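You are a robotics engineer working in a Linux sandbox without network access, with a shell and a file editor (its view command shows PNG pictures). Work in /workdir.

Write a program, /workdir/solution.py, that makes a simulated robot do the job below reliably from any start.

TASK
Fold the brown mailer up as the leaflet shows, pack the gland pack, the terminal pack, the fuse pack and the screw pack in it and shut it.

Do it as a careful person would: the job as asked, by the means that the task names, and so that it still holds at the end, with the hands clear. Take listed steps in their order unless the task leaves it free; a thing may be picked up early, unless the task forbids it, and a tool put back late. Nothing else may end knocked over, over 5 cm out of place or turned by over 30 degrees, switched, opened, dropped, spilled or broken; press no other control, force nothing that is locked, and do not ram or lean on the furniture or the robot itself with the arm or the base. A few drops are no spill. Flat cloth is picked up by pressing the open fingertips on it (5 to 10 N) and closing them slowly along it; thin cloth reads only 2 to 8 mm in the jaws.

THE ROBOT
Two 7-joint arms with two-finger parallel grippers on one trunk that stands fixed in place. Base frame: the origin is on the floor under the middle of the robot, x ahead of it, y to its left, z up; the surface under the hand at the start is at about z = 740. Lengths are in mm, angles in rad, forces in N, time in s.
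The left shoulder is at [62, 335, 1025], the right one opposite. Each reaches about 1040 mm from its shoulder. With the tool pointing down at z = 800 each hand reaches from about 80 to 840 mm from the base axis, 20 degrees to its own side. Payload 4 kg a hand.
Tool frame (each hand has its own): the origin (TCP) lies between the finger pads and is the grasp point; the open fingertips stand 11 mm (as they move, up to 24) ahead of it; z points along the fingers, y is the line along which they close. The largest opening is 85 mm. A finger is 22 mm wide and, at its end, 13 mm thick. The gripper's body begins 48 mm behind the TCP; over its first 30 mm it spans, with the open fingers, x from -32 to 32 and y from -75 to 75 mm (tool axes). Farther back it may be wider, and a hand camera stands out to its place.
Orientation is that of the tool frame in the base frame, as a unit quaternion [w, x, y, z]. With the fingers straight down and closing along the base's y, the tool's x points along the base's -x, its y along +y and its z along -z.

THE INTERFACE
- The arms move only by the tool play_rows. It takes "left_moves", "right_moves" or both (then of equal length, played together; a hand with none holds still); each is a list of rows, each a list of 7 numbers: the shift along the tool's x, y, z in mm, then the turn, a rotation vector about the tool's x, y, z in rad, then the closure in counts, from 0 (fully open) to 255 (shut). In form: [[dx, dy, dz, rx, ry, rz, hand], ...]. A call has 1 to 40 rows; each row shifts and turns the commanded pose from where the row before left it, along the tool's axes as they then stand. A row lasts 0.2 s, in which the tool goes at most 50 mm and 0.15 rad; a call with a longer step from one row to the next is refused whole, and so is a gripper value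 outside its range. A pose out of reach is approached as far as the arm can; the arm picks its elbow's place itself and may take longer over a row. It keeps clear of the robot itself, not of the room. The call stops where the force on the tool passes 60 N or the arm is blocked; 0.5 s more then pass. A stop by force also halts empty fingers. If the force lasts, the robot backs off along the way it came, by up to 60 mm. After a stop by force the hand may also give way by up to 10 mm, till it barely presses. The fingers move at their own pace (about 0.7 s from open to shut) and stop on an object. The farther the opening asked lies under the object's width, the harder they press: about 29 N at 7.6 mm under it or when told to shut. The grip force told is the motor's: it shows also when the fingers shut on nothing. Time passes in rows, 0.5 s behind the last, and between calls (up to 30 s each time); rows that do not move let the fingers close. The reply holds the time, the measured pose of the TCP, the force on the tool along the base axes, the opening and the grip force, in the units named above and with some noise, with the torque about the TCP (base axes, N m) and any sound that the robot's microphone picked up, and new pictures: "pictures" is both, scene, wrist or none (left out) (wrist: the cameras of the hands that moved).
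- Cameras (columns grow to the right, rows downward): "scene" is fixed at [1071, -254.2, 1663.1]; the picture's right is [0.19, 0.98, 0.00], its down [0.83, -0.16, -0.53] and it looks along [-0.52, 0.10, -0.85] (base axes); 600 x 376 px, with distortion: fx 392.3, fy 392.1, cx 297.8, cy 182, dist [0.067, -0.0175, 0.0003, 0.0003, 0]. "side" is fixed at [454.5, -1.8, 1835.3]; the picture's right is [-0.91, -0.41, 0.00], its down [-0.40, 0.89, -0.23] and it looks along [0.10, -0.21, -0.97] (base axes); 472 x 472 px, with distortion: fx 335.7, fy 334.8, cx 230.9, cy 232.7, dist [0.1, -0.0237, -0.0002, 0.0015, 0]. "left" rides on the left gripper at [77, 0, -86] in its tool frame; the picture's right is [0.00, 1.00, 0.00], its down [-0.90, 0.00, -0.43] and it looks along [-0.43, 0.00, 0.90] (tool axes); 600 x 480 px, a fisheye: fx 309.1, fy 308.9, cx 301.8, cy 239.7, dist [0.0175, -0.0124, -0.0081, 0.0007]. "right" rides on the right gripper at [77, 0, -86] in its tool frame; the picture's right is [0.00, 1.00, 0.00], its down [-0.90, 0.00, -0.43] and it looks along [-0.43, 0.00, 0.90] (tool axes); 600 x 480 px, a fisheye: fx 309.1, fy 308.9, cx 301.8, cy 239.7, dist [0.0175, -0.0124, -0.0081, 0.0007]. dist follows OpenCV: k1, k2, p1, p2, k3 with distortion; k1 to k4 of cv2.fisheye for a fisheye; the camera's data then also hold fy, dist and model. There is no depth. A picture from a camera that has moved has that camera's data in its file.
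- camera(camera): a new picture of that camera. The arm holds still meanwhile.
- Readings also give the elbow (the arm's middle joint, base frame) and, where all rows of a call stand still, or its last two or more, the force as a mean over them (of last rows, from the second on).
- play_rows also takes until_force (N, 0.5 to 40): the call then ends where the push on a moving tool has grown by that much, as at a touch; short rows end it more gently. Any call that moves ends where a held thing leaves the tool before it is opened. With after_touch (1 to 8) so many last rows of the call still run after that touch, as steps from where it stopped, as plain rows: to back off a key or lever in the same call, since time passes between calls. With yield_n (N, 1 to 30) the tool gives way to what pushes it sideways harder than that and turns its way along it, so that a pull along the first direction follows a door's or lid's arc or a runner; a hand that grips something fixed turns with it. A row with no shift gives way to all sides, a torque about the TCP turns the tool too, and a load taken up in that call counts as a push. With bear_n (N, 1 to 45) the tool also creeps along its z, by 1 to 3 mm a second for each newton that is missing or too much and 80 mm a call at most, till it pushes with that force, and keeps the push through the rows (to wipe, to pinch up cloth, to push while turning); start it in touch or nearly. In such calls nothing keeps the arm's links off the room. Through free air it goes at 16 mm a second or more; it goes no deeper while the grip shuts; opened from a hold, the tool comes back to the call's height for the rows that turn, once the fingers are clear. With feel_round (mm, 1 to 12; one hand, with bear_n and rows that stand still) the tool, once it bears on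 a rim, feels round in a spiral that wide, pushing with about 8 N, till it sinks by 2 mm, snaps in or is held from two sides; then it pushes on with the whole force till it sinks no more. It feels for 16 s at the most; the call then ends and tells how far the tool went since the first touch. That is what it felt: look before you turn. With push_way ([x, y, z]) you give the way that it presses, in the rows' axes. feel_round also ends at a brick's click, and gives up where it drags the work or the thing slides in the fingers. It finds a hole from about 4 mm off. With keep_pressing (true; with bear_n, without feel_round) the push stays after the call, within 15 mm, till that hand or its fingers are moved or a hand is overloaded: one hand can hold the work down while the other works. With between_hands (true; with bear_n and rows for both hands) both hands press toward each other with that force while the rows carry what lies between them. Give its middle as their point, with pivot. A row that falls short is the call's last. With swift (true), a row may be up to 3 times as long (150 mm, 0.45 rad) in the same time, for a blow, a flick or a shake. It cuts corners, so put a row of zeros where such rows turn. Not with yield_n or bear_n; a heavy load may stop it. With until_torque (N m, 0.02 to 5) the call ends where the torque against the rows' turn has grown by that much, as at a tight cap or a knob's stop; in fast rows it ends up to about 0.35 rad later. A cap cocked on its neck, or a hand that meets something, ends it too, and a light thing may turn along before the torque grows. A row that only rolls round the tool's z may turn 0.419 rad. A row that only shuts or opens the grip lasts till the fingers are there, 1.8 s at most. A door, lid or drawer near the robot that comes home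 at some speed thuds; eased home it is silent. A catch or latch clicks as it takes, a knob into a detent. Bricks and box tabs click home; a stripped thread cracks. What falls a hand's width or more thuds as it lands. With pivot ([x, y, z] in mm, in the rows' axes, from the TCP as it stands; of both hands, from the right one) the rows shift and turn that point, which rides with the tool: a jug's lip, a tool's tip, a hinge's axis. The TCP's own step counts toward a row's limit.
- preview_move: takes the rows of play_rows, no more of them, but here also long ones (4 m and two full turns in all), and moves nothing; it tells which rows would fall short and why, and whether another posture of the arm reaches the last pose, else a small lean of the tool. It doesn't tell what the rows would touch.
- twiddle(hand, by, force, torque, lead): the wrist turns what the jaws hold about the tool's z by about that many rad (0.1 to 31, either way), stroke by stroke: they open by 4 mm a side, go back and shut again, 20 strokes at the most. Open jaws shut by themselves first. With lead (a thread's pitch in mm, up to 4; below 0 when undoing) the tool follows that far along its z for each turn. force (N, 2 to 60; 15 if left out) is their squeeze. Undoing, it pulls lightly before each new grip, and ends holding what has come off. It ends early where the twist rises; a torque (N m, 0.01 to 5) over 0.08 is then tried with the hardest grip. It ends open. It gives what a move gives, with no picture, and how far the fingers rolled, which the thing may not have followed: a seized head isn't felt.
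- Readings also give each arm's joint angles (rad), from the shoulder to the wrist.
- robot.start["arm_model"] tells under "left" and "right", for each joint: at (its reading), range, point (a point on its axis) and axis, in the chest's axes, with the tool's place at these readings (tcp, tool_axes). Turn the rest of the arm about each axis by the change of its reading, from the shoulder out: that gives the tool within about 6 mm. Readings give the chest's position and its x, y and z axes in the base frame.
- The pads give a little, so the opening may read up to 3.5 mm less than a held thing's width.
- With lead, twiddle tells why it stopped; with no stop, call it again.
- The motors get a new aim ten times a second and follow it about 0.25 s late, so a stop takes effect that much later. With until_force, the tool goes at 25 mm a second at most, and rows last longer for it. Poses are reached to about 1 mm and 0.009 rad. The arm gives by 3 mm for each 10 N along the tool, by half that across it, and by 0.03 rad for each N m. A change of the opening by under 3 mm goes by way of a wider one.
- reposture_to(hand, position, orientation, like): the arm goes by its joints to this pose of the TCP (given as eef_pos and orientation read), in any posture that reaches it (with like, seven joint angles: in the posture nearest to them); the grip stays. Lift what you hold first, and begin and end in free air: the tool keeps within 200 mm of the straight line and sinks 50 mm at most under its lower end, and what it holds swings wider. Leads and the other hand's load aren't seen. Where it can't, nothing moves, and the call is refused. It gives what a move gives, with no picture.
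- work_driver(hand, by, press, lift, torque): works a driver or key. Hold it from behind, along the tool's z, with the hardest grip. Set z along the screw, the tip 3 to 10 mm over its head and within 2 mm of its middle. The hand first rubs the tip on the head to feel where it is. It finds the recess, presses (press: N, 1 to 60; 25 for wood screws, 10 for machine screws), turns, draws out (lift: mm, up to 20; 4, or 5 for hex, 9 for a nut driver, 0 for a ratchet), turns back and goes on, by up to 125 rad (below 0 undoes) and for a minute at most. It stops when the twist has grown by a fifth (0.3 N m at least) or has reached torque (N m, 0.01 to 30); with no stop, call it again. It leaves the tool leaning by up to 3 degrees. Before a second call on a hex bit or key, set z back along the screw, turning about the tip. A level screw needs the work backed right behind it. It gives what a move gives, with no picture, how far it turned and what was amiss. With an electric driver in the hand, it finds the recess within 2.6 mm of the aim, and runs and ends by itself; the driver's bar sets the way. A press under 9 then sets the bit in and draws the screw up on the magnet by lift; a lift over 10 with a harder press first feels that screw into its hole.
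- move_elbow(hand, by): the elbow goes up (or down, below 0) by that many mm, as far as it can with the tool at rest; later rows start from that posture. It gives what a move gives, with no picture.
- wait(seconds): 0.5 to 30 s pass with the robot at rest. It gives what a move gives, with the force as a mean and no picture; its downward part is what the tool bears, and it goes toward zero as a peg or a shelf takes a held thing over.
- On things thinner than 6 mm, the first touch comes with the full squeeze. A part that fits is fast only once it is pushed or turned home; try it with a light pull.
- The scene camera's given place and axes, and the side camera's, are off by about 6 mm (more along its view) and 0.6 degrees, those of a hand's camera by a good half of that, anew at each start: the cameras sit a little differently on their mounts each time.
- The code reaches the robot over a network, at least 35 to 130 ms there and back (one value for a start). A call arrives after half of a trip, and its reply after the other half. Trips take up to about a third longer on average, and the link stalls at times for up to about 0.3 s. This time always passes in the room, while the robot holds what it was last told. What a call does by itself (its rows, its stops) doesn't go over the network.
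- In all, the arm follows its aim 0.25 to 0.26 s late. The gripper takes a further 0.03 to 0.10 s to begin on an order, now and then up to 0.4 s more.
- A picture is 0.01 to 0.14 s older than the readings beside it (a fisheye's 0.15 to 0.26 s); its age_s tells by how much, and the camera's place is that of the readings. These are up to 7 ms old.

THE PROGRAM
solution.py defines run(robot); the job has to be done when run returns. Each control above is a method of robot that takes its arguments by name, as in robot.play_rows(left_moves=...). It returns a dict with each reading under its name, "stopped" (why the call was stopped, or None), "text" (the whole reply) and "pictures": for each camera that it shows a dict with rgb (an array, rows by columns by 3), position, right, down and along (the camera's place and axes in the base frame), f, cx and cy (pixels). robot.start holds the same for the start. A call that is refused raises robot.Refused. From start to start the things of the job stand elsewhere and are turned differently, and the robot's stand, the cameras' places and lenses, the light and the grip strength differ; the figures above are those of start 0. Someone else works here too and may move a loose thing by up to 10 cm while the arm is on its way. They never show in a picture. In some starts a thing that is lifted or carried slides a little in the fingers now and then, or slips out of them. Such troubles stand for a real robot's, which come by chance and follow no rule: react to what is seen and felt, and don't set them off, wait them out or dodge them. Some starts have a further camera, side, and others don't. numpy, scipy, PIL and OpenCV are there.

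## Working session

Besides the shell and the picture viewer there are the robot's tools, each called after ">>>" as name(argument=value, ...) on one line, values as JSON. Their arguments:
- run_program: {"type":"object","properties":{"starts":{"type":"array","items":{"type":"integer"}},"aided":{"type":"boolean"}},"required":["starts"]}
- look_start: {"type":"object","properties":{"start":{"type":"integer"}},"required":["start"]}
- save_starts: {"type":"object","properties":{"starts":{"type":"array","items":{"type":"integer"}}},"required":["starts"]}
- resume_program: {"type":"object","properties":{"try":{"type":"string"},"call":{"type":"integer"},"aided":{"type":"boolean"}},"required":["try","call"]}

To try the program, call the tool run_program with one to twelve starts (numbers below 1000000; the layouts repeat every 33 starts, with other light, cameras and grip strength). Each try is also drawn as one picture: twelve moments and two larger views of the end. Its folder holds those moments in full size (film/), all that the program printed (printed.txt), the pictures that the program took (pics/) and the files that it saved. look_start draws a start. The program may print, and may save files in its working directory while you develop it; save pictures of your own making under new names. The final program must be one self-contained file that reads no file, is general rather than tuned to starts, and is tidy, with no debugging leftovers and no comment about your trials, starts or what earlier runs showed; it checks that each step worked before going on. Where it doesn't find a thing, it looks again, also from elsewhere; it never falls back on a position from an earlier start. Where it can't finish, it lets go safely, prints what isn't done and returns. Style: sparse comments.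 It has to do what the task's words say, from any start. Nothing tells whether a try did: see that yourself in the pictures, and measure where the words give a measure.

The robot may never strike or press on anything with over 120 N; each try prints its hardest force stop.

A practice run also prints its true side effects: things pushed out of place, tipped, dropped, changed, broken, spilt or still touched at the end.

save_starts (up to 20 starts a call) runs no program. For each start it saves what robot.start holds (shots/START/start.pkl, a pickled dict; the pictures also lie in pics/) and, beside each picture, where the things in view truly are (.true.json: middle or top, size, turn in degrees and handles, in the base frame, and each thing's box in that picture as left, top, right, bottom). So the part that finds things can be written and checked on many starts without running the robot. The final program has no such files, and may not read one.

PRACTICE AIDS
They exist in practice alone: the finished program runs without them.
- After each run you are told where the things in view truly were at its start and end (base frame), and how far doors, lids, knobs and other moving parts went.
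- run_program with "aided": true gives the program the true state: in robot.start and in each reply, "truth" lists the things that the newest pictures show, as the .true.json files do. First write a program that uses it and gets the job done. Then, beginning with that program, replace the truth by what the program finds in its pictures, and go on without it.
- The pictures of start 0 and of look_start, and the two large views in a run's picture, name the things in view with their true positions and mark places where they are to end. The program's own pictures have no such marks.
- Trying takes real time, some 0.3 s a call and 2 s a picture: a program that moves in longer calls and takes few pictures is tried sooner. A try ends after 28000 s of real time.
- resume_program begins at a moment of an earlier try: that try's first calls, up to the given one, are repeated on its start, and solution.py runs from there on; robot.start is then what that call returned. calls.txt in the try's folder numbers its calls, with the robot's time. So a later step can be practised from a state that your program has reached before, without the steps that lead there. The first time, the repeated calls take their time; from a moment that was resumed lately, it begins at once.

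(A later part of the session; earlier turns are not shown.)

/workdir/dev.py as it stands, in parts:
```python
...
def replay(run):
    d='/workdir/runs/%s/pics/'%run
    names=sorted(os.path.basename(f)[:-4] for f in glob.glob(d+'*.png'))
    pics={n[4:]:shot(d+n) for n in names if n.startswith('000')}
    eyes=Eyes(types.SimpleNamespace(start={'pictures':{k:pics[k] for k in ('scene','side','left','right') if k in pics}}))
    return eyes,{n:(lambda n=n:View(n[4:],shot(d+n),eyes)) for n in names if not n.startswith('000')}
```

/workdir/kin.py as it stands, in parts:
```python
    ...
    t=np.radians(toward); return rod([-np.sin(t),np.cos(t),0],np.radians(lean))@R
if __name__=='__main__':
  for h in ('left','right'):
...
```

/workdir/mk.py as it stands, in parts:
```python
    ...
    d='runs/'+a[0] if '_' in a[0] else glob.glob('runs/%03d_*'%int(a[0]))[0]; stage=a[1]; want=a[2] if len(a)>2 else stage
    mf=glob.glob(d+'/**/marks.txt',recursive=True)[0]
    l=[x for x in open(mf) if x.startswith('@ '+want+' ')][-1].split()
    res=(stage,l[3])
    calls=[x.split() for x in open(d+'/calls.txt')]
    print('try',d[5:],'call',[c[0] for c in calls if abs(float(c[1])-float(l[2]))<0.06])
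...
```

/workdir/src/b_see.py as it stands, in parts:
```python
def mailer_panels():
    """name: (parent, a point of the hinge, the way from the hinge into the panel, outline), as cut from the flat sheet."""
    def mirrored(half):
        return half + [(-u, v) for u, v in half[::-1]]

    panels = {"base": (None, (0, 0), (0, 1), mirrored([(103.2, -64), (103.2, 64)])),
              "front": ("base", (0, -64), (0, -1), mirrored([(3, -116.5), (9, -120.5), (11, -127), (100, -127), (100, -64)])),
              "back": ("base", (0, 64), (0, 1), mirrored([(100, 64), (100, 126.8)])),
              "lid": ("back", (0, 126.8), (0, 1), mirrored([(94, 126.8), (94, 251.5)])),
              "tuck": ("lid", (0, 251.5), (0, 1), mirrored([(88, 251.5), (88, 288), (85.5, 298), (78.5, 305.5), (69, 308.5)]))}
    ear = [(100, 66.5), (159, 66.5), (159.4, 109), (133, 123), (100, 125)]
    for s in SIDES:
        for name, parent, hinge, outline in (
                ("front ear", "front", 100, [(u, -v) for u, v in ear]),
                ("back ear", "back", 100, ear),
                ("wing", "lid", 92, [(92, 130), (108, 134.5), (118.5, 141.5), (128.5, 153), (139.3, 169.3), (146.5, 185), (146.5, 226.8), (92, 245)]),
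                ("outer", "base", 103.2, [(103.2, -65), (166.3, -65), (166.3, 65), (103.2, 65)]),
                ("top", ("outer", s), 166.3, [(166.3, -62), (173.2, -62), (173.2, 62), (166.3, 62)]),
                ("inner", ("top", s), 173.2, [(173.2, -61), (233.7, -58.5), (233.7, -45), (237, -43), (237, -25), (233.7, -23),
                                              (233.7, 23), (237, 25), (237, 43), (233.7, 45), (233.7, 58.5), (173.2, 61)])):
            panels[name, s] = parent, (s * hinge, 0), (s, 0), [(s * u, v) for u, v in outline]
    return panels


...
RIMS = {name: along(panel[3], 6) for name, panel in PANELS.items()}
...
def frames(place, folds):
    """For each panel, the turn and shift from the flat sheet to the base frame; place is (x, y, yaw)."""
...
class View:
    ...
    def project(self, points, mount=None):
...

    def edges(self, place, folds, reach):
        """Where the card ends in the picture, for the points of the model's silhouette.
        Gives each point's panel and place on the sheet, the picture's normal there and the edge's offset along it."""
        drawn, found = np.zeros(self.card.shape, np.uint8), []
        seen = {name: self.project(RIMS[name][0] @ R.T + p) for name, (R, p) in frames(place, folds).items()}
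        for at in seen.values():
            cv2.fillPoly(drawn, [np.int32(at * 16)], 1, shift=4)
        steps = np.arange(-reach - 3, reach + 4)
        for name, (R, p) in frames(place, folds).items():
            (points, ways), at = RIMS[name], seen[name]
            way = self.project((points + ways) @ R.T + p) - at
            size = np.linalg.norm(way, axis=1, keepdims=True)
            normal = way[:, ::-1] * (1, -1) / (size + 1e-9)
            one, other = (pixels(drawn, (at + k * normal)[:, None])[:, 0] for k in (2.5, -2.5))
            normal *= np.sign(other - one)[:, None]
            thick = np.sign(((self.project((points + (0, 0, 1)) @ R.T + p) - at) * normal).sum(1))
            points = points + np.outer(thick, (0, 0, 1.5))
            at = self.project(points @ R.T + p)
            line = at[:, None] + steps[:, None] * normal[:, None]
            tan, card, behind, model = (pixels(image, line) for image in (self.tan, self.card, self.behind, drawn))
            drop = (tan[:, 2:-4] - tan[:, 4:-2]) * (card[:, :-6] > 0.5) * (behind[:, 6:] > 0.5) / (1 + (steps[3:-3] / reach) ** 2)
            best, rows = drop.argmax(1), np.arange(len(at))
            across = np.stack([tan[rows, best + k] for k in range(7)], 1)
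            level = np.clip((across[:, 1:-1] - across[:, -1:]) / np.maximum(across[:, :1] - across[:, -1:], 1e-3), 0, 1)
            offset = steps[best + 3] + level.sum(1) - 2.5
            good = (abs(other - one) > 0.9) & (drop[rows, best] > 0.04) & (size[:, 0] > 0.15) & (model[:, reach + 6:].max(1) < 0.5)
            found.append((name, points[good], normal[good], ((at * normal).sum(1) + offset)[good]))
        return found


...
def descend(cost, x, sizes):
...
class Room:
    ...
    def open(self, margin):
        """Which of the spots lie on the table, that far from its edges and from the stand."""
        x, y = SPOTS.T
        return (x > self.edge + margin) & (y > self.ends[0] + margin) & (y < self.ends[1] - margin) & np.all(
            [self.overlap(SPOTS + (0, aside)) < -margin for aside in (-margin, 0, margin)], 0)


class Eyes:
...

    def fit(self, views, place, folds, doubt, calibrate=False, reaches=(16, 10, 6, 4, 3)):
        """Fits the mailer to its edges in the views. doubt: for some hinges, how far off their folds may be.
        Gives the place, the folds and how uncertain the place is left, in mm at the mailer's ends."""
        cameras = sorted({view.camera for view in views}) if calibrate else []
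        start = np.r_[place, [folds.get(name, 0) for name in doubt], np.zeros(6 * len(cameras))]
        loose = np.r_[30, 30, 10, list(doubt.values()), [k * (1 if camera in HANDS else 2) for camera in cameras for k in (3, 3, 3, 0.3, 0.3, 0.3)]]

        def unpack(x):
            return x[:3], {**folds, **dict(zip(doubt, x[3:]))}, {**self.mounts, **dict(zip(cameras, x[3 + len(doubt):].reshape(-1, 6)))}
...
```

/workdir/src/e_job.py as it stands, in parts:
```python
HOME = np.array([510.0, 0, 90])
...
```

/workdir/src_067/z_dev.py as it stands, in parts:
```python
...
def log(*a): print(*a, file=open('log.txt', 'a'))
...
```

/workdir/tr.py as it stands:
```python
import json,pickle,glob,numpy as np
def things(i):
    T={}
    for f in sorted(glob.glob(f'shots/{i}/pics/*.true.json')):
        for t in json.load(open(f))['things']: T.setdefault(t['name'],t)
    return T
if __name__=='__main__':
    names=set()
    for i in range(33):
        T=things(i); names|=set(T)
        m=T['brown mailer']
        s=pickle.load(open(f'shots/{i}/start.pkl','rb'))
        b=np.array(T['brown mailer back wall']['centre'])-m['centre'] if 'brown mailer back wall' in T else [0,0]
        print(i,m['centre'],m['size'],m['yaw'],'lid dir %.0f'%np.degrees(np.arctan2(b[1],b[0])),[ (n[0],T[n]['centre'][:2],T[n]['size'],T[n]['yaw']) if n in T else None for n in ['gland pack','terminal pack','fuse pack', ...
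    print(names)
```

View /workdir/runs/069_start24/film.png

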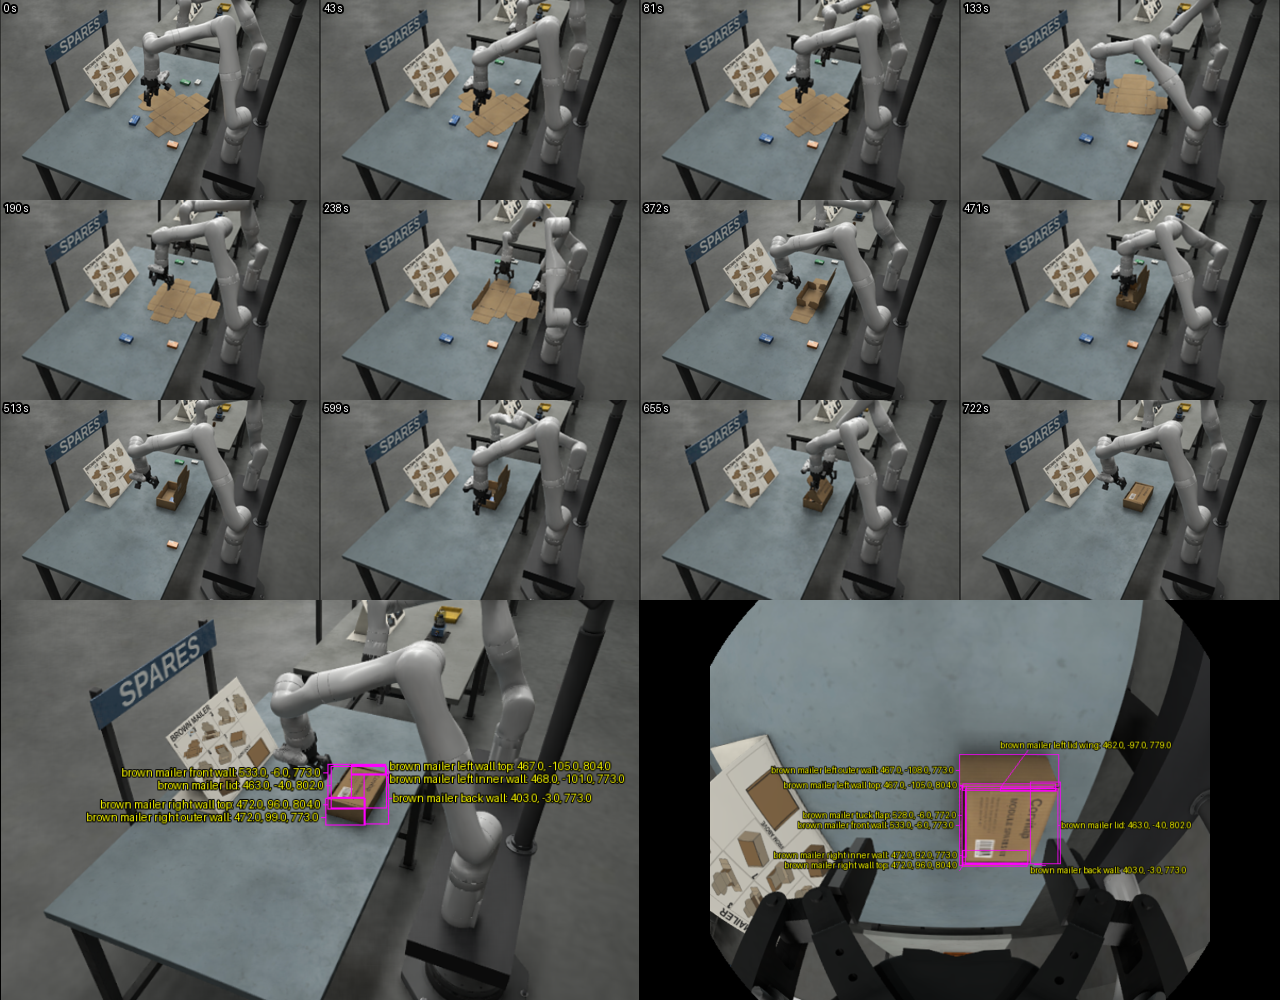

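```bash
cd /workdir && sed -n '/-- back/,$p' runs/069_start15/log.txt | cut -c1-230; echo; sed -n '/-- back/,$p' runs/069_start24/log.txt | cut -c1-250
```

```text
-- back
push t197 F=85 T=-1 lFE=-12 | 514,-2,742 y91 t0 | (-38.6 316.4 -18.4) (0.8 4.3 0.0) | (198.5 -0.1 -6.7) (-1.9 2.3 27.6)
15 t198 F=85 L=8 T=2 lFE=-12 | 515,-2,742 y91 t0 | (-37.7 307.6 44.8) (0.9 3.9 0.4) | (198.5 -0.2 -6.7) (-1.2 1.0 28.0)
top t208 B=140 F=85 L=8 lBE=-6 lFE=-12 | 515,-2,741 y91 t0 | (-39.4 29.8 25.0) (1.4 5.1 10.4) | (198.4 -0.1 -6.7) (-1.5 1.6 28.0)
dwell t223 B=142 F=85 L=8 lBE=-13 lFE=-12 | 515,-2,741 y91 t0 | (-39.3 28.6 23.3) (0.6 2.2 7.0) | (198.5 -0.0 -6.7) (-1.2 1.5 27.9)
away t228 B=84 F=85 lFE=-12 | 515,-2,742 y91 t0 | (211.8 168.0 213.1) (-0.6 -0.2 0.6) | (198.5 -0.0 -6.8) (0.1 0.8 27.7)
SEE look t233 (513.9 -3.0 91.0) err (-1.1 -1.0 -0.0) n1038 res0.26 u(0.2 0.4 0.1) F=86 B=85 L=7 T=1 | true lFE=-12 rFE=-12
-- ears1
pinch t241 B=83 F=87 L=7 lFE=-12 rFE=-12 | 513,-4,742 y91 t0 | (215.4 -55.2 230.3) (0.1 -0.1 0.6) | (42.3 -65.5 31.2) (0.2 0.7 8.0)
ear t257 B=80 F=87 L=7 lFE=-12 rBE=153 rFE=-12 | 513,-5,741 y92 t0 | (65.1 35.8 16.6) (0.3 -0.5 0.2) | (42.9 -65.2 31.0) (0.5 0.4 9.0)
back ear t260 B=80 F=87 L=7 lFE=-12 rBE=90 rFE=-12 | 513,-5,742 y92 t0 | (66.9 -9.5 82.2) (0.1 -0.3 0.8) | (42.9 -65.2 31.0) (1.2 0.8 9.3)
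ear t275 B=80 F=87 lFE=-12 rBE=90 rFE=160 | 514,-4,742 y92 t0 | (65.0 -36.2 23.9) (0.4 0.4 0.1) | (42.9 -65.6 31.0) (0.4 0.1 8.8)
ears t277 B=67 F=87 L=6 lFE=-12 rBE=90 rFE=94 | 513,-5,741 y92 t0 | (68.3 9.8 84.7) (0.7 0.2 0.5) | (42.8 -64.8 31.0) (0.7 0.9 8.6)
SEE look t285 (511.5 -4.9 91.8) err (-1.5 -0.9 -0.2) n915 res0.32 u(0.2 0.3 0.1) F=86 B=73 L=-0 T=1 lFE=85 lBE=85 | true lFE=-12 rBE=90 rFE=94
-- ears2
pinch t294 B=68 F=87 L=6 lFE=-12 rBE=90 rFE=94 | 512,-4,742 y91 t0 | (41.8 -66.7 32.3) (1.3 2.4 12.8) | (213.8 -60.2 232.4) (-0.6 -0.2 0.1)
ear t311 B=73 F=87 lBE=155 lFE=-12 rBE=90 rFE=94 | 513,-3,742 y91 t0 | (42.4 -67.5 32.2) (0.3 1.2 11.9) | (63.6 35.9 15.3) (0.4 -0.4 0.2)
back ear t313 B=73 F=87 L=6 lBE=92 lFE=-12 rBE=90 rFE=94 | 513,-3,742 y91 t0 | (42.4 -67.5 32.2) (0.6 1.5 12.9) | (65.4 -7.9 83.7) (0.7 1.5 -0.4)
ear t327 B=73 F=87 lBE=92 lFE=159 rBE=90 rFE=94 | 513,-3,742 y91 t0 | (42.3 -67.3 32.1) (0.4 1.3 11.7) | (62.0 -35.4 24.6) (-0.1 0.5 -0.1)
ears t329 B=62 F=87 L=6 lBE=92 lFE=94 rBE=90 rFE=94 | 512,-3,742 y91 t0 | (42.2 -67.2 32.1) (0.1 1.1 11.6) | (67.2 10.9 83.5) (0.2 0.2 0.5)
SEE look t337 (510.8 -3.8 91.1) err (-1.2 -0.8 0.1) n903 res0.21 u(0.2 0.3 0.1) F=86 B=64 L=3 T=4 lFE=85 lBE=85 rFE=82 rBE=87 | true lFE=94 rBE=90 rFE=94
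-- side1
pinch t344 B=63 F=87 L=6 lBE=92 lFE=94 rBE=90 rFE=94 | 510,-4,742 y91 t0 | (42.0 -65.2 30.0) (0.2 0.7 7.2) | (214.8 -63.7 230.9) (0.4 0.6 -0.6)
nudge t349 B=83 F=87 lBE=91 lFE=94 lLW=17 rBE=89 rFE=94 | 509,4,742 y88 t0 | (46.0 -66.1 30.0) (5.7 -0.0 8.4) | (139.6 65.2 134.1) (7.3 0.3 1.9)
nudged t351 B=74 F=87 lBE=91 lFE=94 lLW=3 rBE=89 rFE=94 | 511,-2,742 y90 t0 | (43.0 -66.1 30.1) (0.9 -0.7 7.3) | (200.1 100.5 134.1) (0.3 -0.2 -0.1)
tipped t354 B=74 F=87 lFE=94 rBE=89 rFE=94 rOW=6 rWT=1 | 510,-2,758 y91 t8 | (47.0 -65.0 41.0) (-0.1 -0.2 0.7) | (247.2 -1.0 10.9) (-0.6 0.3 -0.2)
under t357 F=87 lBE=91 lFE=94 lIW=4 lOW=9 lWT=5 rBE=89 rFE=94 rWT=1 | 512,-4,742 y91 t0 | (41.6 -66.5 30.0) (0.9 0.1 10.7) | (225.0 1.6 8.8) (1.2 1.3 -1.1)
54 t360 F=87 lBE=91 lFE=94 lIW=9 lLW=3 lOW=43 lWT=10 rBE=89 rFE=94 | 512,-3,741 y91 t0 | (42.0 -66.4 30.1) (-0.0 -0.2 8.7) | (193.5 -1.2 83.9) (2.3 -0.1 1.0)
94 t364 F=87 lBE=91 lFE=94 lIW=6 lLW=3 lOW=90 lWT=7 rBE=89 rFE=94 | 512,-3,741 y91 t0 | (42.4 -66.4 29.9) (1.4 0.5 10.0) | (134.2 -1.1 98.7) (2.2 0.1 1.1)
45 t366 F=87 lBE=94 lFE=94 lIW=13 lLW=3 lOW=90 lWT=32 rBE=89 rFE=94 | 512,-3,741 y91 t0 | (42.3 -66.4 29.9) (0.1 -0.5 10.7) | (108.8 -1.5 88.5) (1.5 1.3 2.4)
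90 t367 F=87 lBE=98 lFE=94 lIW=38 lLW=3 lOW=90 lWT=50 rBE=89 rFE=94 | 512,-3,741 y91 t0 | (42.3 -66.4 29.9) (0.4 0.7 9.9) | (93.6 -1.4 64.4) (0.4 -1.8 3.6)
down t370 B=74 F=87 lBE=89 lFE=93 lIW=102 lOW=89 lWT=22 rBE=89 rFE=94 | 512,-5,741 y91 t0 | (41.2 -66.7 29.6) (0.5 1.3 10.7) | (86.7 -3.2 16.1) (-2.7 -0.3 11.6)
closed 53.2 t372 B=75 F=87 lBE=89 lFE=93 lIW=103 lOW=89 lWT=22 rBE=89 rFE=94 | 511,-7,741 y91 t0 | (39.3 -65.8 29.8) (-3.0 0.2 9.7) | (90.6 -2.3 16.2) (-8.1 -1.6 6.1)
shut 52.7 t373 B=75 F=87 lBE=89 lFE=93 lIW=103 lOW=89 lWT=23 rBE=89 rFE=94 | 511,-8,741 y91 t0 | (38.5 -65.5 29.9) (-3.9 0.8 9.4) | (91.9 -2.0 16.6) (-9.7 -2.5 5.8)
push 52.2 t375 B=75 F=87 lBE=89 lFE=93 lIW=103 lOW=89 lWT=26 rBE=89 rFE=94 | 511,-8,741 y91 t0 | (38.4 -65.5 29.9) (-3.4 -0.4 9.5) | (91.7 -2.4 15.3) (-6.8 0.3 18.2)
open t376 B=76 F=87 lBE=89 lFE=93 lIW=102 lOW=89 lWT=28 rBE=89 rFE=94 | 511,-8,741 y91 t0 | (38.4 -65.5 29.9) (-4.0 0.5 9.4) | (91.7 -2.3 15.2) (-6.3 0.6 13.6)
TROUBLE in side1 stopped in row 7 (right hand): the force on the tool passed its limit at 64 N (the readings are from after the stop); the commanded pose is now the measured one
at t382 F=88 lBE=108 lFE=94 lIW=17 lLW=3 lOW=87 lWT=80 rBE=89 rFE=94 | 512,-4,741 y91 t0 | (41.5 -67.0 29.8) (0.3 -0.7 1.5) | (93.8 -1.8 66.7) (1.3 1.8 5.9)
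[0.698, 0.972, 0.712, 1.447, -1.086, 1.126, -1.204] [0.641, 0.702, 0.295, 1.613, -0.279, 0.848, -0.208]

-- back
push t240 F=85 T=-2 lFE=-12 | 512,0,742 y90 t0 | (-38.7 318.3 -18.3) (1.3 5.9 0.0) | (199.7 1.2 -6.5) (-0.0 2.1 32.8)
15 t241 F=85 L=8 T=2 lFE=-12 | 512,0,742 y90 t0 | (-39.5 310.5 43.1) (2.5 5.0 0.7) | (199.7 1.2 -6.5) (-0.9 2.1 32.8)
top t250 B=141 F=85 L=6 lBE=-7 lFE=-12 | 512,0,741 y90 t0 | (-40.7 31.8 24.0) (2.1 6.1 12.5) | (199.6 1.4 -6.6) (-1.0 2.2 32.9)
dwell t266 B=144 F=85 L=6 lBE=-18 lFE=-12 rBE=-18 | 512,0,741 y90 t0 | (-40.8 30.1 22.1) (0.3 2.2 8.0) | (199.7 1.4 -6.6) (-0.8 2.2 33.0)
away t271 B=86 F=85 lBE=-6 lFE=-12 | 512,0,742 y90 t0 | (210.0 168.2 212.9) (-0.7 -1.9 0.5) | (199.4 1.0 -6.5) (-0.4 2.3 34.2)
SEE look t276 (512.9 0.5 90.2) err (0.9 0.5 0.2) n1170 res0.29 u(0.2 0.4 0.1) F=85 B=85 L=8 T=-1 | true lFE=-12 rFE=-12
-- ears1
pinch t283 B=85 F=87 L=7 lBE=-6 lFE=-12 rFE=-12 | 513,0,742 y91 t0 | (216.4 -56.5 226.4) (-0.7 -0.6 0.1) | (43.2 -66.3 31.8) (2.1 0.0 11.7)
ear t299 B=81 F=87 L=7 lFE=-12 rBE=157 rFE=-12 | 513,0,741 y91 t0 | (62.2 35.5 16.1) (0.2 -0.4 0.2) | (43.0 -66.2 31.7) (1.6 0.5 11.6)
back ear t301 B=81 F=87 L=7 lFE=-12 rBE=92 rFE=-12 | 513,0,742 y91 t0 | (65.8 -9.0 84.4) (-0.3 -0.7 -0.5) | (43.0 -66.2 31.7) (2.2 -0.2 11.1)
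ear t315 B=81 F=87 lFE=-12 rBE=92 rFE=160 | 513,0,742 y91 t0 | (63.3 -35.3 23.3) (0.2 0.5 -0.0) | (42.9 -66.1 31.6) (1.7 0.5 11.6)
ears t316 B=68 F=87 L=6 lFE=-12 rBE=92 rFE=94 | 511,0,742 y92 t0 | (66.3 10.8 83.7) (-0.8 -1.0 0.9) | (42.0 -65.2 31.5) (1.5 1.6 11.7)
SEE look t324 (513.1 1.3 90.7) err (1.1 0.3 -0.3) n715 res0.18 u(0.2 0.3 0.1) F=86 B=84 L=6 T=-1 lFE=85 lBE=80 | true lFE=-12 rBE=92 rFE=94
-- ears2
pinch t331 B=68 F=87 L=6 lFE=-12 rBE=92 rFE=94 | 513,2,742 y90 t0 | (42.0 -65.5 30.9) (0.3 2.2 12.9) | (215.8 -60.5 227.6) (0.1 -0.1 -0.1)
ear t346 B=81 F=87 L=6 lBE=154 lFE=-12 rBE=92 rFE=94 | 513,1,742 y90 t0 | (41.8 -66.2 30.9) (1.0 1.5 11.6) | (62.4 33.0 17.4) (0.2 -0.3 0.1)
back ear t348 B=81 F=87 L=6 lBE=90 lFE=-12 rBE=92 rFE=94 | 513,1,741 y90 t0 | (41.8 -66.2 30.9) (1.1 0.2 10.8) | (65.8 -8.1 86.4) (0.1 0.1 -0.3)
ear t362 B=81 F=87 lBE=90 lFE=160 rBE=92 rFE=94 | 513,1,742 y90 t0 | (41.6 -66.0 30.7) (1.1 1.2 10.2) | (63.8 -35.7 24.9) (0.1 0.4 -0.0)
ears t364 B=70 F=87 L=6 lBE=90 lFE=94 rBE=92 rFE=94 | 512,1,741 y90 t0 | (40.9 -64.8 30.7) (1.4 1.6 10.2) | (65.5 10.4 83.7) (-0.7 -0.2 0.0)
SEE look t372 (514.2 1.2 90.2) err (1.2 0.2 0.2) n793 res0.19 u(0.2 0.3 0.1) F=86 B=84 L=4 T=-1 lFE=85 lBE=80 rFE=86 rBE=78 | true lBE=90 lFE=94 rBE=92 rFE=94
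-- side1
pinch t379 B=71 F=87 L=6 lBE=90 lFE=94 rBE=92 rFE=94 | 513,1,742 y90 t0 | (42.0 -65.0 30.8) (0.7 2.6 11.7) | (213.7 -60.7 230.2) (0.5 -0.1 0.5)
nudge t383 B=92 F=87 L=6 lBE=90 lFE=94 lLW=1 rBE=92 rFE=94 | 513,1,742 y90 t0 | (42.0 -65.2 30.7) (1.1 2.9 12.4) | (135.3 66.7 133.7) (0.2 -0.2 0.0)
nudged t385 B=86 F=87 L=6 lFE=94 lLW=1 rBE=92 rFE=94 | 513,1,742 y90 t0 | (42.0 -65.3 30.6) (1.6 3.5 11.9) | (201.5 100.6 136.0) (-0.1 -0.0 -0.2)
tipped t388 B=85 F=87 lFE=94 rBE=92 rFE=94 rOW=6 | 515,3,756 y90 t7 | (47.1 -66.7 39.3) (0.6 -1.3 0.1) | (247.0 0.6 7.9) (-0.8 -0.2 -0.8)
under t391 B=84 F=87 lFE=94 lIW=4 lOW=10 lWT=5 rBE=92 rFE=94 | 514,2,742 y89 t0 | (41.8 -66.1 30.7) (1.2 1.4 11.1) | (223.2 -0.3 10.7) (1.3 0.2 0.2)
54 t393 F=87 lBE=90 lFE=94 lIW=9 lLW=1 lOW=43 lWT=10 rBE=92 rFE=94 | 514,2,742 y89 t0 | (41.9 -66.2 30.7) (-0.3 1.8 11.8) | (193.7 -0.6 84.9) (1.8 0.0 1.5)
94 t398 F=87 lBE=90 lFE=94 lIW=6 lLW=1 lOW=90 lWT=7 rBE=92 rFE=94 | 514,2,742 y89 t0 | (41.9 -66.1 30.6) (-0.3 2.0 10.8) | (134.1 -0.2 98.3) (1.7 0.1 1.4)
45 t399 F=87 lBE=91 lFE=94 lIW=13 lLW=1 lOW=90 lWT=32 rBE=92 rFE=94 | 514,2,741 y89 t0 | (42.0 -66.1 30.6) (0.6 0.4 10.4) | (109.0 -0.3 88.0) (1.1 -1.4 2.9)
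90 t400 F=87 lBE=91 lFE=94 lIW=11 lLW=1 lOW=90 lWT=80 rBE=92 rFE=94 | 514,2,741 y89 t0 | (42.0 -66.1 30.6) (1.3 0.9 10.5) | (93.9 0.1 60.8) (1.0 0.1 2.3)
down t403 B=86 F=87 lBE=90 lFE=90 lIW=58 lOW=89 lWT=98 rBE=92 rFE=94 | 514,2,741 y89 t0 | (42.0 -66.1 30.5) (0.1 0.7 10.6) | (89.0 -0.9 5.4) (-1.8 0.4 1.1)
closed 9.4 t405 F=89 lBE=90 lFE=90 lIW=107 lLW=1 lOW=90 lWT=73 rBE=92 rFE=94 | 514,2,744 y89 t2 | (42.0 -66.2 30.5) (0.4 1.3 10.7) | (99.2 -1.0 10.6) (2.5 -0.7 -3.1)
shut 9.4 t406 F=89 lBE=90 lFE=90 lIW=107 lLW=1 lOW=90 lWT=73 rBE=92 rFE=94 | 515,2,744 y89 t2 | (41.9 -66.4 30.5) (0.4 1.2 10.6) | (99.4 -1.4 10.6) (-1.0 -1.1 -3.8)
push 9.1 t408 F=88 lBE=90 lFE=90 lIW=107 lLW=1 lOW=90 lWT=73 rBE=92 rFE=94 | 514,2,742 y89 t0 | (41.9 -66.2 30.5) (1.1 1.6 9.9) | (99.5 -1.0 8.5) (-0.8 0.1 7.0)
open t409 F=87 lBE=90 lFE=90 lIW=104 lLW=1 lOW=90 lWT=76 rBE=92 rFE=94 | 514,2,742 y89 t0 | (41.8 -66.3 30.6) (0.1 0.3 9.7) | (99.8 -0.8 6.5) (-0.1 0.0 0.2)
pressed t414 F=87 lBE=90 lFE=90 lIW=88 lLW=1 lOW=90 lWT=93 rBE=92 rFE=94 | 514,2,741 y89 t0 | (41.9 -66.3 30.5) (-0.6 -0.7 9.3) | (97.8 -0.5 64.9) (-0.8 3.8 30.2) heard: click, click
off t414 F=87 lBE=90 lFE=90 lIW=87 lLW=1 lOW=90 lWT=92 rBE=92 rFE=94 | 514,2,742 y89 t0 | (41.9 -66.3 30.5) (-1.3 -0.6 9.2) | (100.1 0.0 99.4) (-0.7 -0.3 -0.5)
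SEE look t423 (515.9 1.4 89.2) err (1.9 -0.6 0.2) n1283 res0.33 u(0.3 0.3 0.1) F=88 B=85 L=6 T=-1 lFE=85 lBE=80 rFE=90 rBE=90 rOW=90 rWT=90 rIW=90 | true lFE=90 lIW=87 lLW=1 lOW=90 lWT=92 rFE=94
-- side2
pinch t432 B=85 F=87 L=6 lBE=90 lFE=90 lIW=87 lLW=1 lOW=90 lWT=92 rFE=94 | 516,1,741 y90 t0 | (215.8 -55.5 228.9) (0.0 -0.3 0.0) | (42.3 -65.9 31.4) (0.4 -0.0 11.3)
nudge t436 B=88 F=88 L=8 lBE=90 lFE=90 lIW=87 lOW=90 lWT=92 rBE=92 rLW=6 | 516,2,742 y90 t1 | (135.6 65.6 134.9) (0.2 0.6 0.1) | (42.2 -66.0 31.3) (-0.2 -0.2 10.4)
nudged t438 B=88 F=88 L=7 lBE=90 lFE=90 lIW=87 lOW=90 lWT=92 rFE=94 rLW=1 | 516,2,742 y90 t0 | (201.2 100.3 133.8) (0.1 0.0 -0.1) | (42.2 -65.9 31.3) (0.9 0.6 10.9)
tipped t441 B=88 F=88 lBE=90 lFE=90 lIW=87 lOW=90 lWT=92 | 515,1,757 y90 t8 | (245.6 0.3 9.1) (-0.3 -0.2 0.3) | (46.4 -65.3 40.5) (0.5 0.2 -0.2)
under t444 B=88 F=88 lBE=90 lFE=90 lIW=87 lOW=90 lWT=92 rIW=4 rOW=10 rWT=5 | 516,2,742 y89 t1 | (223.8 0.3 10.9) (0.2 0.2 0.7) | (42.4 -65.8 31.2) (0.8 0.9 12.4)
54 t446 F=87 lBE=90 lFE=90 lIW=87 lOW=90 lWT=92 rIW=9 rLW=1 rOW=43 rWT=10 | 516,2,742 y90 t0 | (194.3 -0.3 84.8) (1.4 0.5 1.5) | (42.4 -65.9 31.2) (-0.6 1.5 12.2)
94 t451 F=87 lFE=90 lIW=87 lOW=90 lWT=92 rFE=94 rIW=5 rOW=90 rWT=6 | 516,0,742 y90 t0 | (134.4 -1.1 98.1) (0.9 -0.6 1.5) | (43.7 -66.2 30.4) (0.2 1.6 10.6)
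45 t452 F=87 lFE=90 lIW=87 lOW=90 lWT=92 rFE=94 rIW=13 rOW=90 rWT=32 | 516,0,741 y90 t0 | (108.8 -1.2 88.1) (1.3 -0.6 2.8) | (43.6 -66.2 30.5) (0.2 0.8 10.6)
90 t453 F=87 lFE=90 lIW=87 lWT=92 rBE=92 rFE=94 rIW=11 rOW=90 rWT=79 | 516,0,741 y90 t0 | (96.0 -1.2 62.2) (0.3 -0.3 2.3) | (43.6 -66.2 30.5) (0.7 1.3 11.7)
down t457 F=87 lFE=90 lIW=87 lOW=90 lWT=92 rBE=91 rFE=92 rIW=59 rOW=90 rWT=98 | 516,0,741 y90 t0 | (90.4 -1.5 8.2) (-1.4 0.1 1.0) | (43.6 -66.2 30.5) (1.1 0.1 11.3)
closed 9.3 t459 F=87 lFE=90 lIW=87 lOW=90 lWT=92 rBE=90 rFE=90 rIW=109 rOW=90 rWT=71 | 516,1,742 y90 t0 | (99.4 -1.3 11.7) (1.6 -0.8 -3.9) | (42.9 -66.2 30.7) (0.4 0.7 11.0)
shut 9.3 t460 F=87 lFE=90 lIW=87 lOW=90 lWT=92 rBE=90 rFE=90 rIW=109 rOW=90 rWT=71 | 516,1,742 y90 t0 | (99.6 -1.8 11.6) (-1.9 -1.1 -4.8) | (42.8 -66.3 30.7) (0.4 0.7 11.1)
push 9.3 t462 F=87 lFE=90 lIW=87 lOW=90 lWT=92 rBE=90 rFE=90 rIW=109 rOW=90 rWT=71 | 516,1,741 y90 t0 | (99.8 -1.8 10.4) (-3.3 -1.1 9.2) | (42.6 -66.2 30.5) (-1.2 0.6 10.6)
open t463 F=87 lFE=90 lIW=87 lOW=90 lWT=92 rBE=90 rFE=90 rIW=104 rOW=90 rWT=76 | 516,1,742 y90 t0 | (100.6 -1.2 6.4) (-0.3 -0.4 0.2) | (42.6 -66.3 30.5) (-0.4 0.7 10.9)
pressed t468 F=87 lFE=90 lIW=87 lWT=92 rBE=90 rFE=90 rIW=86 rOW=90 rWT=94 | 516,1,741 y90 t0 | (97.0 0.8 64.9) (-0.8 2.4 29.5) | (42.6 -66.3 30.5) (-0.6 -0.0 10.1) heard: click, click
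off t469 F=87 lFE=90 lIW=87 lOW=90 lWT=92 rFE=90 rIW=86 rOW=90 rWT=93 | 516,1,742 y90 t0 | (98.5 0.1 100.8) (-0.2 -0.0 0.4) | (42.7 -66.3 30.5) (-0.6 1.7 10.5)
SEE look t478 (517.8 2.1 89.6) err (1.8 0.1 0.6) n1229 res0.33 u(0.3 0.3 0.1) F=88 B=85 L=7 T=-3 lFE=90 lBE=90 rFE=90 rBE=90 rOW=90 rWT=90 rIW=90 lOW=90 lWT=90 lIW=90 | true lFE=90 lLW=1 lOW=90 lWT=92 rFE=90 rIW=86 rOW=90 rWT=93
-- fill
SPOT [ 625. -430.] [615. 435.] [365. 380.] [ 510. -485.]
PACK g t488 (620.2 440.3 0.0) err (1.2 0.3 0.0) score 0.88 misfit 0.05
set t504 B=86 F=87 L=5 lIW=87 rBE=90 rFE=90 rIW=86 rOW=90 rWT=93 | 515,3,742 y90 t0 | (41.2 13.7 10.6) (-2.0 1.6 3.0) | (341.4 64.4 193.7) (-0.2 1.1 0.5)
SEE look t513 (517.2 2.7 90.1) err (2.2 -0.3 0.1) n993 res0.41 u(0.2 0.5 0.1) F=88 B=85 L=7 T=-3 lFE=90 lBE=90 rFE=90 rBE=90 rOW=90 rWT=90 rIW=90 lOW=90 lWT=90 lIW=90 | true L=5 lLW=1 lWT=92 rBE=90 rFE=90 rIW=86 rOW=90 rWT=93
PACK s t518 (509.3 -485.7 -0.2) err (1.3 -0.7 -0.2) score 0.72 misfit 0.06
set t533 B=86 F=87 L=4 lBE=90 lFE=90 lIW=87 lLW=1 lOW=90 lWT=92 rIW=86 | 515,-2,741 y90 t0 | (337.2 67.4 196.3) (-0.3 0.0 0.1) | (44.0 14.3 10.7) (-0.4 -0.4 -0.1)
SEE look t540 (516.1 -4.3 89.7) err (1.1 0.7 0.7) n862 res0.38 u(0.2 0.3 0.2) F=88 B=85 L=7 T=-3 lFE=90 lBE=90 rFE=90 rBE=90 rOW=90 rWT=90 rIW=90 lOW=90 lWT=90 lIW=90 | true L=4 lBE=90 lFE=90 lIW=87 lLW=1 lOW=90 lWT=92 rWT=93
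PACK f t545 (365.1 377.0 1.6) err (2.1 0.0 -0.4) score 0.70 misfit 0.17
set t560 B=86 F=87 L=4 lIW=87 lWT=92 rBE=90 rFE=90 rIW=86 rOW=90 rWT=93 | 515,-5,741 y89 t0 | (44.9 -21.1 13.4) (-0.2 2.1 8.5) | (334.8 63.0 196.0) (0.5 0.5 0.2)
SEE look t569 (517.1 -4.8 89.5) err (2.1 0.2 0.5) n957 res0.38 u(0.2 0.4 0.1) F=88 B=85 L=6 T=-3 lFE=90 lBE=90 rFE=90 rBE=90 rOW=90 rWT=90 rIW=90 lOW=90 lWT=90 lIW=90 | true L=4 lLW=1 lWT=92 rBE=90 rFE=90 rIW=86 rOW=90 rWT=93
PACK t t575 (620.5 -438.8 0.0) err (0.5 0.2 0.0) score 0.85 misfit 0.07
AGAIN the terminal pack isn't held as it should be t582 lFE=90 lIW=87 lOW=90 lWT=92 rBE=90 rIW=86 rOW=90 rWT=93 | 515,-5,741 y89 t0 | (345.9 68.3 197.1) (-0.1 -0.1 -0.0) | (432.0 -107.4 0.9) (-0.1 0.1 -0.3)
PACK t t590 (686.0 -501.3 1.4) err (1.0 -0.3 0.4) score 0.41 misfit 0.07
PACK t t593 (685.7 -501.0 0.8) err (0.7 0.0 -0.2) score 0.74 misfit 0.05
set t607 B=86 F=87 L=4 lBE=90 lFE=90 lIW=87 lOW=90 lWT=92 rIW=86 rWT=93 | 515,-5,741 y90 t0 | (344.7 70.4 195.9) (0.7 -0.1 -0.9) | (41.3 -23.4 10.1) (0.0 2.1 4.0)
SEE look t616 (516.7 -4.0 89.7) err (1.7 1.0 -0.3) n851 res0.37 u(0.3 0.3 0.2) F=88 B=85 L=7 T=-3 lFE=90 lBE=90 rFE=90 rBE=90 rOW=90 rWT=90 rIW=90 lOW=90 lWT=90 lIW=90 | true L=4 lBE=90 lFE=90 lIW=87 lLW=1 lOW=90 lWT=92 rWT=93
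-- wings
SEE look t621 (517.0 -4.5 89.6) err (2.0 0.5 -0.4) n1231 res0.34 u(0.2 0.3 0.1) F=88 B=85 L=7 T=-3 lFE=90 lBE=90 rFE=90 rBE=90 rOW=90 rWT=90 rIW=90 lOW=90 lWT=90 lIW=90 | true lFE=90 lLW=1 lOW=90 lWT=92 rFE=90 rIW=86 rOW=90 rWT=93
grip t630 L=4 lBE=90 lOW=90 lWT=92 rBE=90 rOW=90 rWT=93 | 519,-5,742 y90 t0 | (135.4 65.9 142.9) (-0.5 -0.3 -0.1) | (135.4 66.0 143.1) (-0.2 0.1 0.0)
drawn t632 L=3 lBE=90 lOW=90 lWT=92 rBE=90 rOW=90 rWT=93 | 473,-5,742 y89 t0 | (135.0 64.2 143.0) (-2.6 0.5 1.5) | (135.5 65.0 143.3) (-3.1 -1.4 1.5)
folded t635 L=4 lBE=90 lLW=95 lWT=92 rBE=90 rIW=86 rLW=94 rOW=90 rWT=93 | 473,-5,742 y89 t0 | (88.2 20.3 142.8) (-1.0 -0.0 0.2) | (88.9 22.0 143.2) (-0.7 0.9 4.1)
swung t637 lFE=90 lIW=88 lLW=88 lOW=90 lWT=92 rFE=90 rIW=87 rLW=88 rOW=90 rWT=92 | 467,-5,742 y90 t0 | (93.4 -17.2 95.9) (-2.6 -0.1 0.8) | (94.1 -18.7 96.8) (-2.6 -1.0 3.8)
let go t639 lFE=90 lIW=88 lLW=87 lOW=90 lWT=92 rFE=90 rIW=87 rLW=87 rOW=90 rWT=92 | 466,-5,742 y90 t0 | (93.9 -17.1 95.8) (-0.2 -0.0 0.2) | (94.6 -18.7 96.7) (-1.6 0.3 2.5)
aside t642 F=87 L=39 lBE=90 lFE=90 lIW=88 lLW=87 lOW=90 lWT=92 rLW=87 | 466,-5,742 y90 t0 | (193.3 -59.8 121.6) (-0.0 0.5 0.4) | (94.6 -18.8 96.6) (-0.8 0.6 2.8)
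on lid t646 L=39 lBE=90 lFE=90 lIW=88 lLW=88 lOW=90 lWT=92 rLW=87 rWT=92 | 468,-6,741 y90 t0 | (54.6 8.6 145.2) (-0.6 1.5 2.4) | (94.7 -19.2 96.1) (-1.3 -1.6 1.3)
let go t648 L=39 lBE=90 lFE=90 lIW=88 lLW=87 lOW=90 lWT=92 rLW=87 rWT=92 | 470,-5,741 y89 t0 | (55.8 8.9 143.4) (-0.3 0.9 1.6) | (94.7 -19.3 96.2) (-0.1 -0.2 0.1)
aside t651 L=39 lFE=90 lLW=87 lWT=92 rBE=90 rIW=87 rLW=87 rOW=90 rWT=92 | 470,-5,741 y88 t0 | (55.8 8.9 143.5) (-0.6 0.6 1.8) | (190.6 -57.7 120.5) (0.4 0.1 0.2)
held t657 L=38 lBE=90 lFE=90 lIW=88 lLW=87 lOW=90 lWT=92 rLW=87 rWT=92 | 470,-5,741 y88 t0 | (55.8 9.2 143.7) (-0.4 -0.0 0.7) | (104.5 -0.8 49.8) (4.1 -0.8 33.5)
down t659 L=87 lBE=90 lFE=90 lIW=88 lLW=89 lOW=90 lWT=92 rFE=90 rLW=89 rWT=92 | 470,-5,741 y88 t0 | (55.9 -27.2 69.3) (-0.7 -1.4 2.3) | (103.8 -1.1 49.8) (1.3 -0.4 32.8)
up t662 B=91 F=87 L=64 lBE=90 lFE=90 lIW=88 lLW=89 lOW=90 lWT=92 rLW=88 | 470,-5,741 y88 t0 | (54.5 43.8 167.9) (0.3 -0.3 -0.4) | (103.8 -1.0 49.6) (3.6 -0.9 33.2)
-- tuck
SEE look t666 (474.1 -3.9 89.0) err (4.1 1.1 1.0) n849 res0.33 u(0.4 0.4 0.2) F=88 B=90 L=65 T=-5 lFE=90 lBE=90 rFE=90 rBE=90 rOW=90 rWT=90 rIW=90 lOW=90 lWT=90 lIW=90 lW=88 rW=88 | true B=91 F=87 L=64 lIW=88 lLW=89 lOW=90 lWT=92 rIW=87 rLW=88 rWT=92
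down t673 B=91 F=87 L=85 T=4 lLW=89 lOW=90 lWT=92 rFE=90 rLW=89 rWT=92 | 470,-5,741 y89 t0 | (-20.4 -114.5 74.4) (0.2 -1.7 0.4) | (104.4 2.1 49.5) (3.0 0.6 33.1)
50 t675 B=91 F=90 L=86 T=47 lLW=89 lOW=90 lWT=92 rFE=90 rIW=87 rLW=89 | 470,-5,741 y89 t0 | (-20.6 -101.2 37.8) (-1.4 -2.6 4.5) | (104.3 2.1 49.5) (3.0 -0.6 33.2)
edge t677 B=91 F=91 L=87 T=46 lLW=89 lOW=90 lWT=92 rFE=90 rIW=87 rLW=89 | 470,-5,741 y89 t0 | (-19.5 -106.9 12.1) (-0.6 -4.2 -0.1) | (104.3 2.1 49.3) (2.2 0.9 33.5)
up t680 B=85 F=91 L=66 T=70 lLW=89 lOW=90 lWT=91 rFE=90 rLW=88 rWT=92 | 470,-5,741 y89 t0 | (-18.8 -86.2 70.6) (0.8 -4.1 0.1) | (104.3 2.2 49.3) (2.8 -0.9 33.4)
over t682 B=85 F=91 L=48 T=114 lLW=89 lOW=90 lWT=91 rFE=90 rLW=88 rWT=92 | 470,-5,741 y89 t0 | (-21.3 -32.2 67.1) (-2.7 -2.7 1.1) | (104.3 2.3 49.3) (2.5 0.5 33.8)
dwell t685 B=85 F=91 L=48 T=115 lLW=89 lOW=90 lWT=91 rFE=90 rLW=88 rWT=92 | 469,-5,741 y89 t0 | (-21.2 -31.9 67.2) (-1.5 -3.0 1.1) | (103.9 2.5 49.4) (2.5 0.6 32.9)
free t688 B=85 F=90 L=53 T=65 lLW=89 lOW=90 lWT=91 rFE=90 rLW=88 rWT=92 | 470,-5,741 y89 t0 | (-19.6 -111.2 79.3) (-0.5 -0.2 -0.9) | (103.9 2.5 49.4) (2.2 0.8 33.8)
-- shut
near t693 B=85 F=90 L=55 T=71 lLW=89 lOW=90 lWT=91 rFE=90 rLW=88 rWT=92 | 470,-5,741 y89 t0 | (-18.9 -38.3 128.9) (0.0 -1.1 1.5) | (103.9 2.6 49.3) (2.9 1.6 32.1)
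face t695 B=85 F=90 L=56 T=104 lLW=89 lOW=90 lWT=91 rIW=87 rLW=88 rWT=92 | 470,-5,741 y89 t0 | (-18.6 -18.5 109.5) (1.4 -2.4 0.6) | (103.9 2.6 49.3) (2.5 1.4 32.4)
in t696 B=85 F=90 L=74 T=98 lLW=89 lOW=90 lWT=91 rFE=90 rLW=88 rWT=92 | 469,-5,741 y89 t0 | (-19.3 -26.5 82.2) (-0.6 -3.1 3.5) | (103.9 2.6 49.3) (2.4 0.6 32.1)
deep t698 B=85 F=90 L=87 T=91 lLW=89 lOW=90 lWT=91 rFE=90 rLW=89 rWT=92 | 469,-5,741 y89 t0 | (-19.9 -27.5 69.7) (-0.3 -0.0 1.4) | (103.9 2.6 49.2) (2.6 0.2 32.1)
off t701 B=86 F=90 L=86 T=92 lLW=89 lOW=90 lWT=91 rFE=90 rLW=89 rWT=92 | 470,-4,741 y89 t0 | (-18.7 -41.7 124.9) (-0.5 -0.2 -1.1) | (103.9 2.6 49.2) (2.9 1.5 33.6)
near t704 B=86 F=90 L=92 T=87 lLW=89 lOW=90 lWT=91 rFE=90 rLW=89 rWT=92 | 470,-4,741 y89 t0 | (-10.1 -44.8 70.4) (-0.1 -1.3 1.1) | (103.9 2.6 49.2) (2.4 0.5 32.9)
pressed t706 B=86 F=90 L=96 T=83 lLW=89 lOW=90 lWT=91 rFE=90 rLW=89 rWT=91 | 470,-4,741 y89 t0 | (-9.4 -42.9 61.0) (1.3 -0.1 13.2) | (103.9 2.7 49.1) (2.3 0.8 32.2)
off t707 B=86 F=90 L=96 T=83 lLW=89 lOW=90 lWT=91 rFE=90 rLW=89 rWT=91 | 470,-4,741 y89 t0 | (-10.5 -44.7 130.0) (0.1 0.4 -0.2) | (103.9 2.6 49.1) (3.2 1.0 32.5)
end t719 B=86 F=90 L=96 T=83 lLW=89 lOW=90 lWT=91 rFE=90 rLW=89 rWT=91 | 470,-4,741 y89 t0 | (-10.9 -45.2 129.6) (0.0 0.1 -0.0) | (104.5 0.1 96.3) (0.2 0.0 -0.1)
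SEE look t721 (470.0 -3.9 88.7) err (0.0 0.1 -0.3) n1349 res0.47 u(0.2 0.3 0.1) F=88 B=87 L=90 T=88 lFE=90 lBE=90 rFE=90 rBE=90 rOW=90 rWT=90 rIW=90 lOW=90 lWT=90 lIW=90 lW=88 rW=88 | true B=86 F=90 L=96 T=83 lIW=88 lLW=89 lOW=90 lWT=91 rBE=90 rFE=90
```

```bash
cd /workdir
python3 - <<'EOF'
p='src/b_see.py'; s=open(p).read()
s=s.replace('''    def edges(self, place, folds, reach):''','''    def cover(self, panels):
        """How much more card than bare table the panels' outlines take in."""
        drawn = np.zeros(self.card.shape, np.uint8)
        for at in np.split(self.project(np.vstack(panels)), np.cumsum([len(panel) for panel in panels])[:-1]):
            cv2.fillPoly(drawn, [np.int32(at * 16)], 1, shift=4)
        return np.count_nonzero(drawn & self.card) - np.count_nonzero(drawn & self.bare)

    def edges(self, place, folds, reach):''')
s=s.replace('''    def fit(self, views, place, folds, doubt''','''    def match(self, views, place, folds, hinges):
        """Finds the mailer's place and some of its folds roughly, by the area that it takes up."""
        expected = np.r_[place, [folds.get(name, 0) for name in hinges]]

        def cost(x):
            panels = [RIMS[name][0][::2] @ R.T + p for name, (R, p) in frames(x[:3], {**folds, **dict(zip(hinges, x[3:]))}).items()]
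            return 4 * abs(x - expected).sum() - sum(view.cover(panels) for view in views)

        x = descend(cost, expected, np.outer((90, 45, 45, 20, 20, 10, 10, 5, 5, 2.5), [0.5, 0.5, 0.2] + [1] * len(hinges)))
        return x[:3], {**folds, **dict(zip(hinges, x[3:]))}

    def fit(self, views, place, folds, doubt''')
open(p,'w').write(s)
EOF
cat > t12.py <<'EOF'
from dev import *
import sys,time,base64,re
def looks(run):
    eyes,P=replay(run); d='runs/'+run
    st=pickle.loads(base64.b64decode([l for l in open(d+'/marks.txt') if l.startswith('@ front')][0].split()[3]))
    eyes.mounts,eyes.table=st['mounts'],st['table']
    calls={int(l.split()[0]):float(l.split()[1]) for l in open(d+'/calls.txt') if l.split()[0].isdigit()}
    L=[l for l in open(d+'/log.txt') if l.startswith('SEE look')]
    groups=[]; last=-9
    for n in P:
        k=int(n[:3])
        if k!=last+1: groups.append([])
        groups[-1].append(n); last=k
    groups=[g for g in groups if any('scene' in n for n in g)]
    out=[]
    for l in L:
        t=float(l.split()[2][1:]); g=min(groups,key=lambda g:abs(calls[int(g[0][:3])]-t))
        nums=[float(x) for x in re.findall(r'-?\d+\.\d',l)[:6]]
        out.append((t,np.array(nums[:3])-nums[3:],[P[n] for n in g],l))
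    return eyes,out
FE,BE,OW,WT,IW,W=[lambda s,n=n:(n,s) for n in ('front ear','back ear','outer','top','inner','wing')]
def nick(n): return {'front':'F','back':'B','lid':'L','tuck':'T'}.get(n) or ('l' if n[1]>0 else 'r')+{'front ear':'FE','back ear':'BE','wing':'W','outer':'OW','top':'WT','inner':'IW'}[n[0]]
def side(s): return {FE(s):90,BE(s):90,OW(s):90,WT(s):92,IW(s):87}
SEQ=[({},[]),({'front':86,FE(1):-12,FE(-1):-12},['front']),({'back':86},['back','lid']),({FE(1):94,BE(1):90},['back','lid',FE(1),BE(1)]),({FE(-1):94,BE(-1):90},['back','lid',FE(-1),BE(-1)]),
 (side(-1),['lid',OW(-1),WT(-1)]),(side(1),['lid',OW(1),WT(1)])]+[({},['lid'])]*5+[({'lid':65,W(1):88,W(-1):88},['lid','tuck']),({'lid':92,'tuck':88},['lid','tuck'])]
if __name__=='__main__':
  for run in sys.argv[1:]:
    eyes,out=looks(run); folds={}; print(run)
    for (t,true,g,l),(exp,h) in zip(out,SEQ):
        views=[f() for f in g]; t0=time.time()
        place,folds=eyes.match(views,true+(3,-3,1),{**folds,**exp},h); t1=time.time()
        a=(place-true,{nick(k):int(folds[k]) for k in h})
        place,folds,u=eyes.fit(views,place,folds,{k:5 for k in ['front','back','lid','tuck']+h if k in folds},reaches=(8,5,4,3))
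        print(t,*a,'->',place-true,{nick(k):int(folds[k]) for k in ['front','back','lid','tuck']+h if k in folds},'res %.2f %.1fs'%(np.median(abs(eyes.debug[1])),t1-t0))
EOF
python3 t12.py 069_start24 069_start15 069_start13
```

```text
Traceback (most recent call last):
  File "/workdir/t12.py", line 28, in <module>
    eyes,out=looks(run); folds={}; print(run)
             ~~~~~^^^^^
  File "/workdir/t12.py", line 17, in looks
    t=float(l.split()[2][1:]); g=min(groups,key=lambda g:abs(calls[int(g[0][:3])]-t))
                                 ~~~^^^^^^^^^^^^^^^^^^^^^^^^^^^^^^^^^^^^^^^^^^^^^^^^^
  File "/workdir/t12.py", line 17, in <lambda>
    t=float(l.split()[2][1:]); g=min(groups,key=lambda g:abs(calls[int(g[0][:3])]-t))
                                                             ~~~~~^^^^^^^^^^^^^^^
KeyError: 429
```

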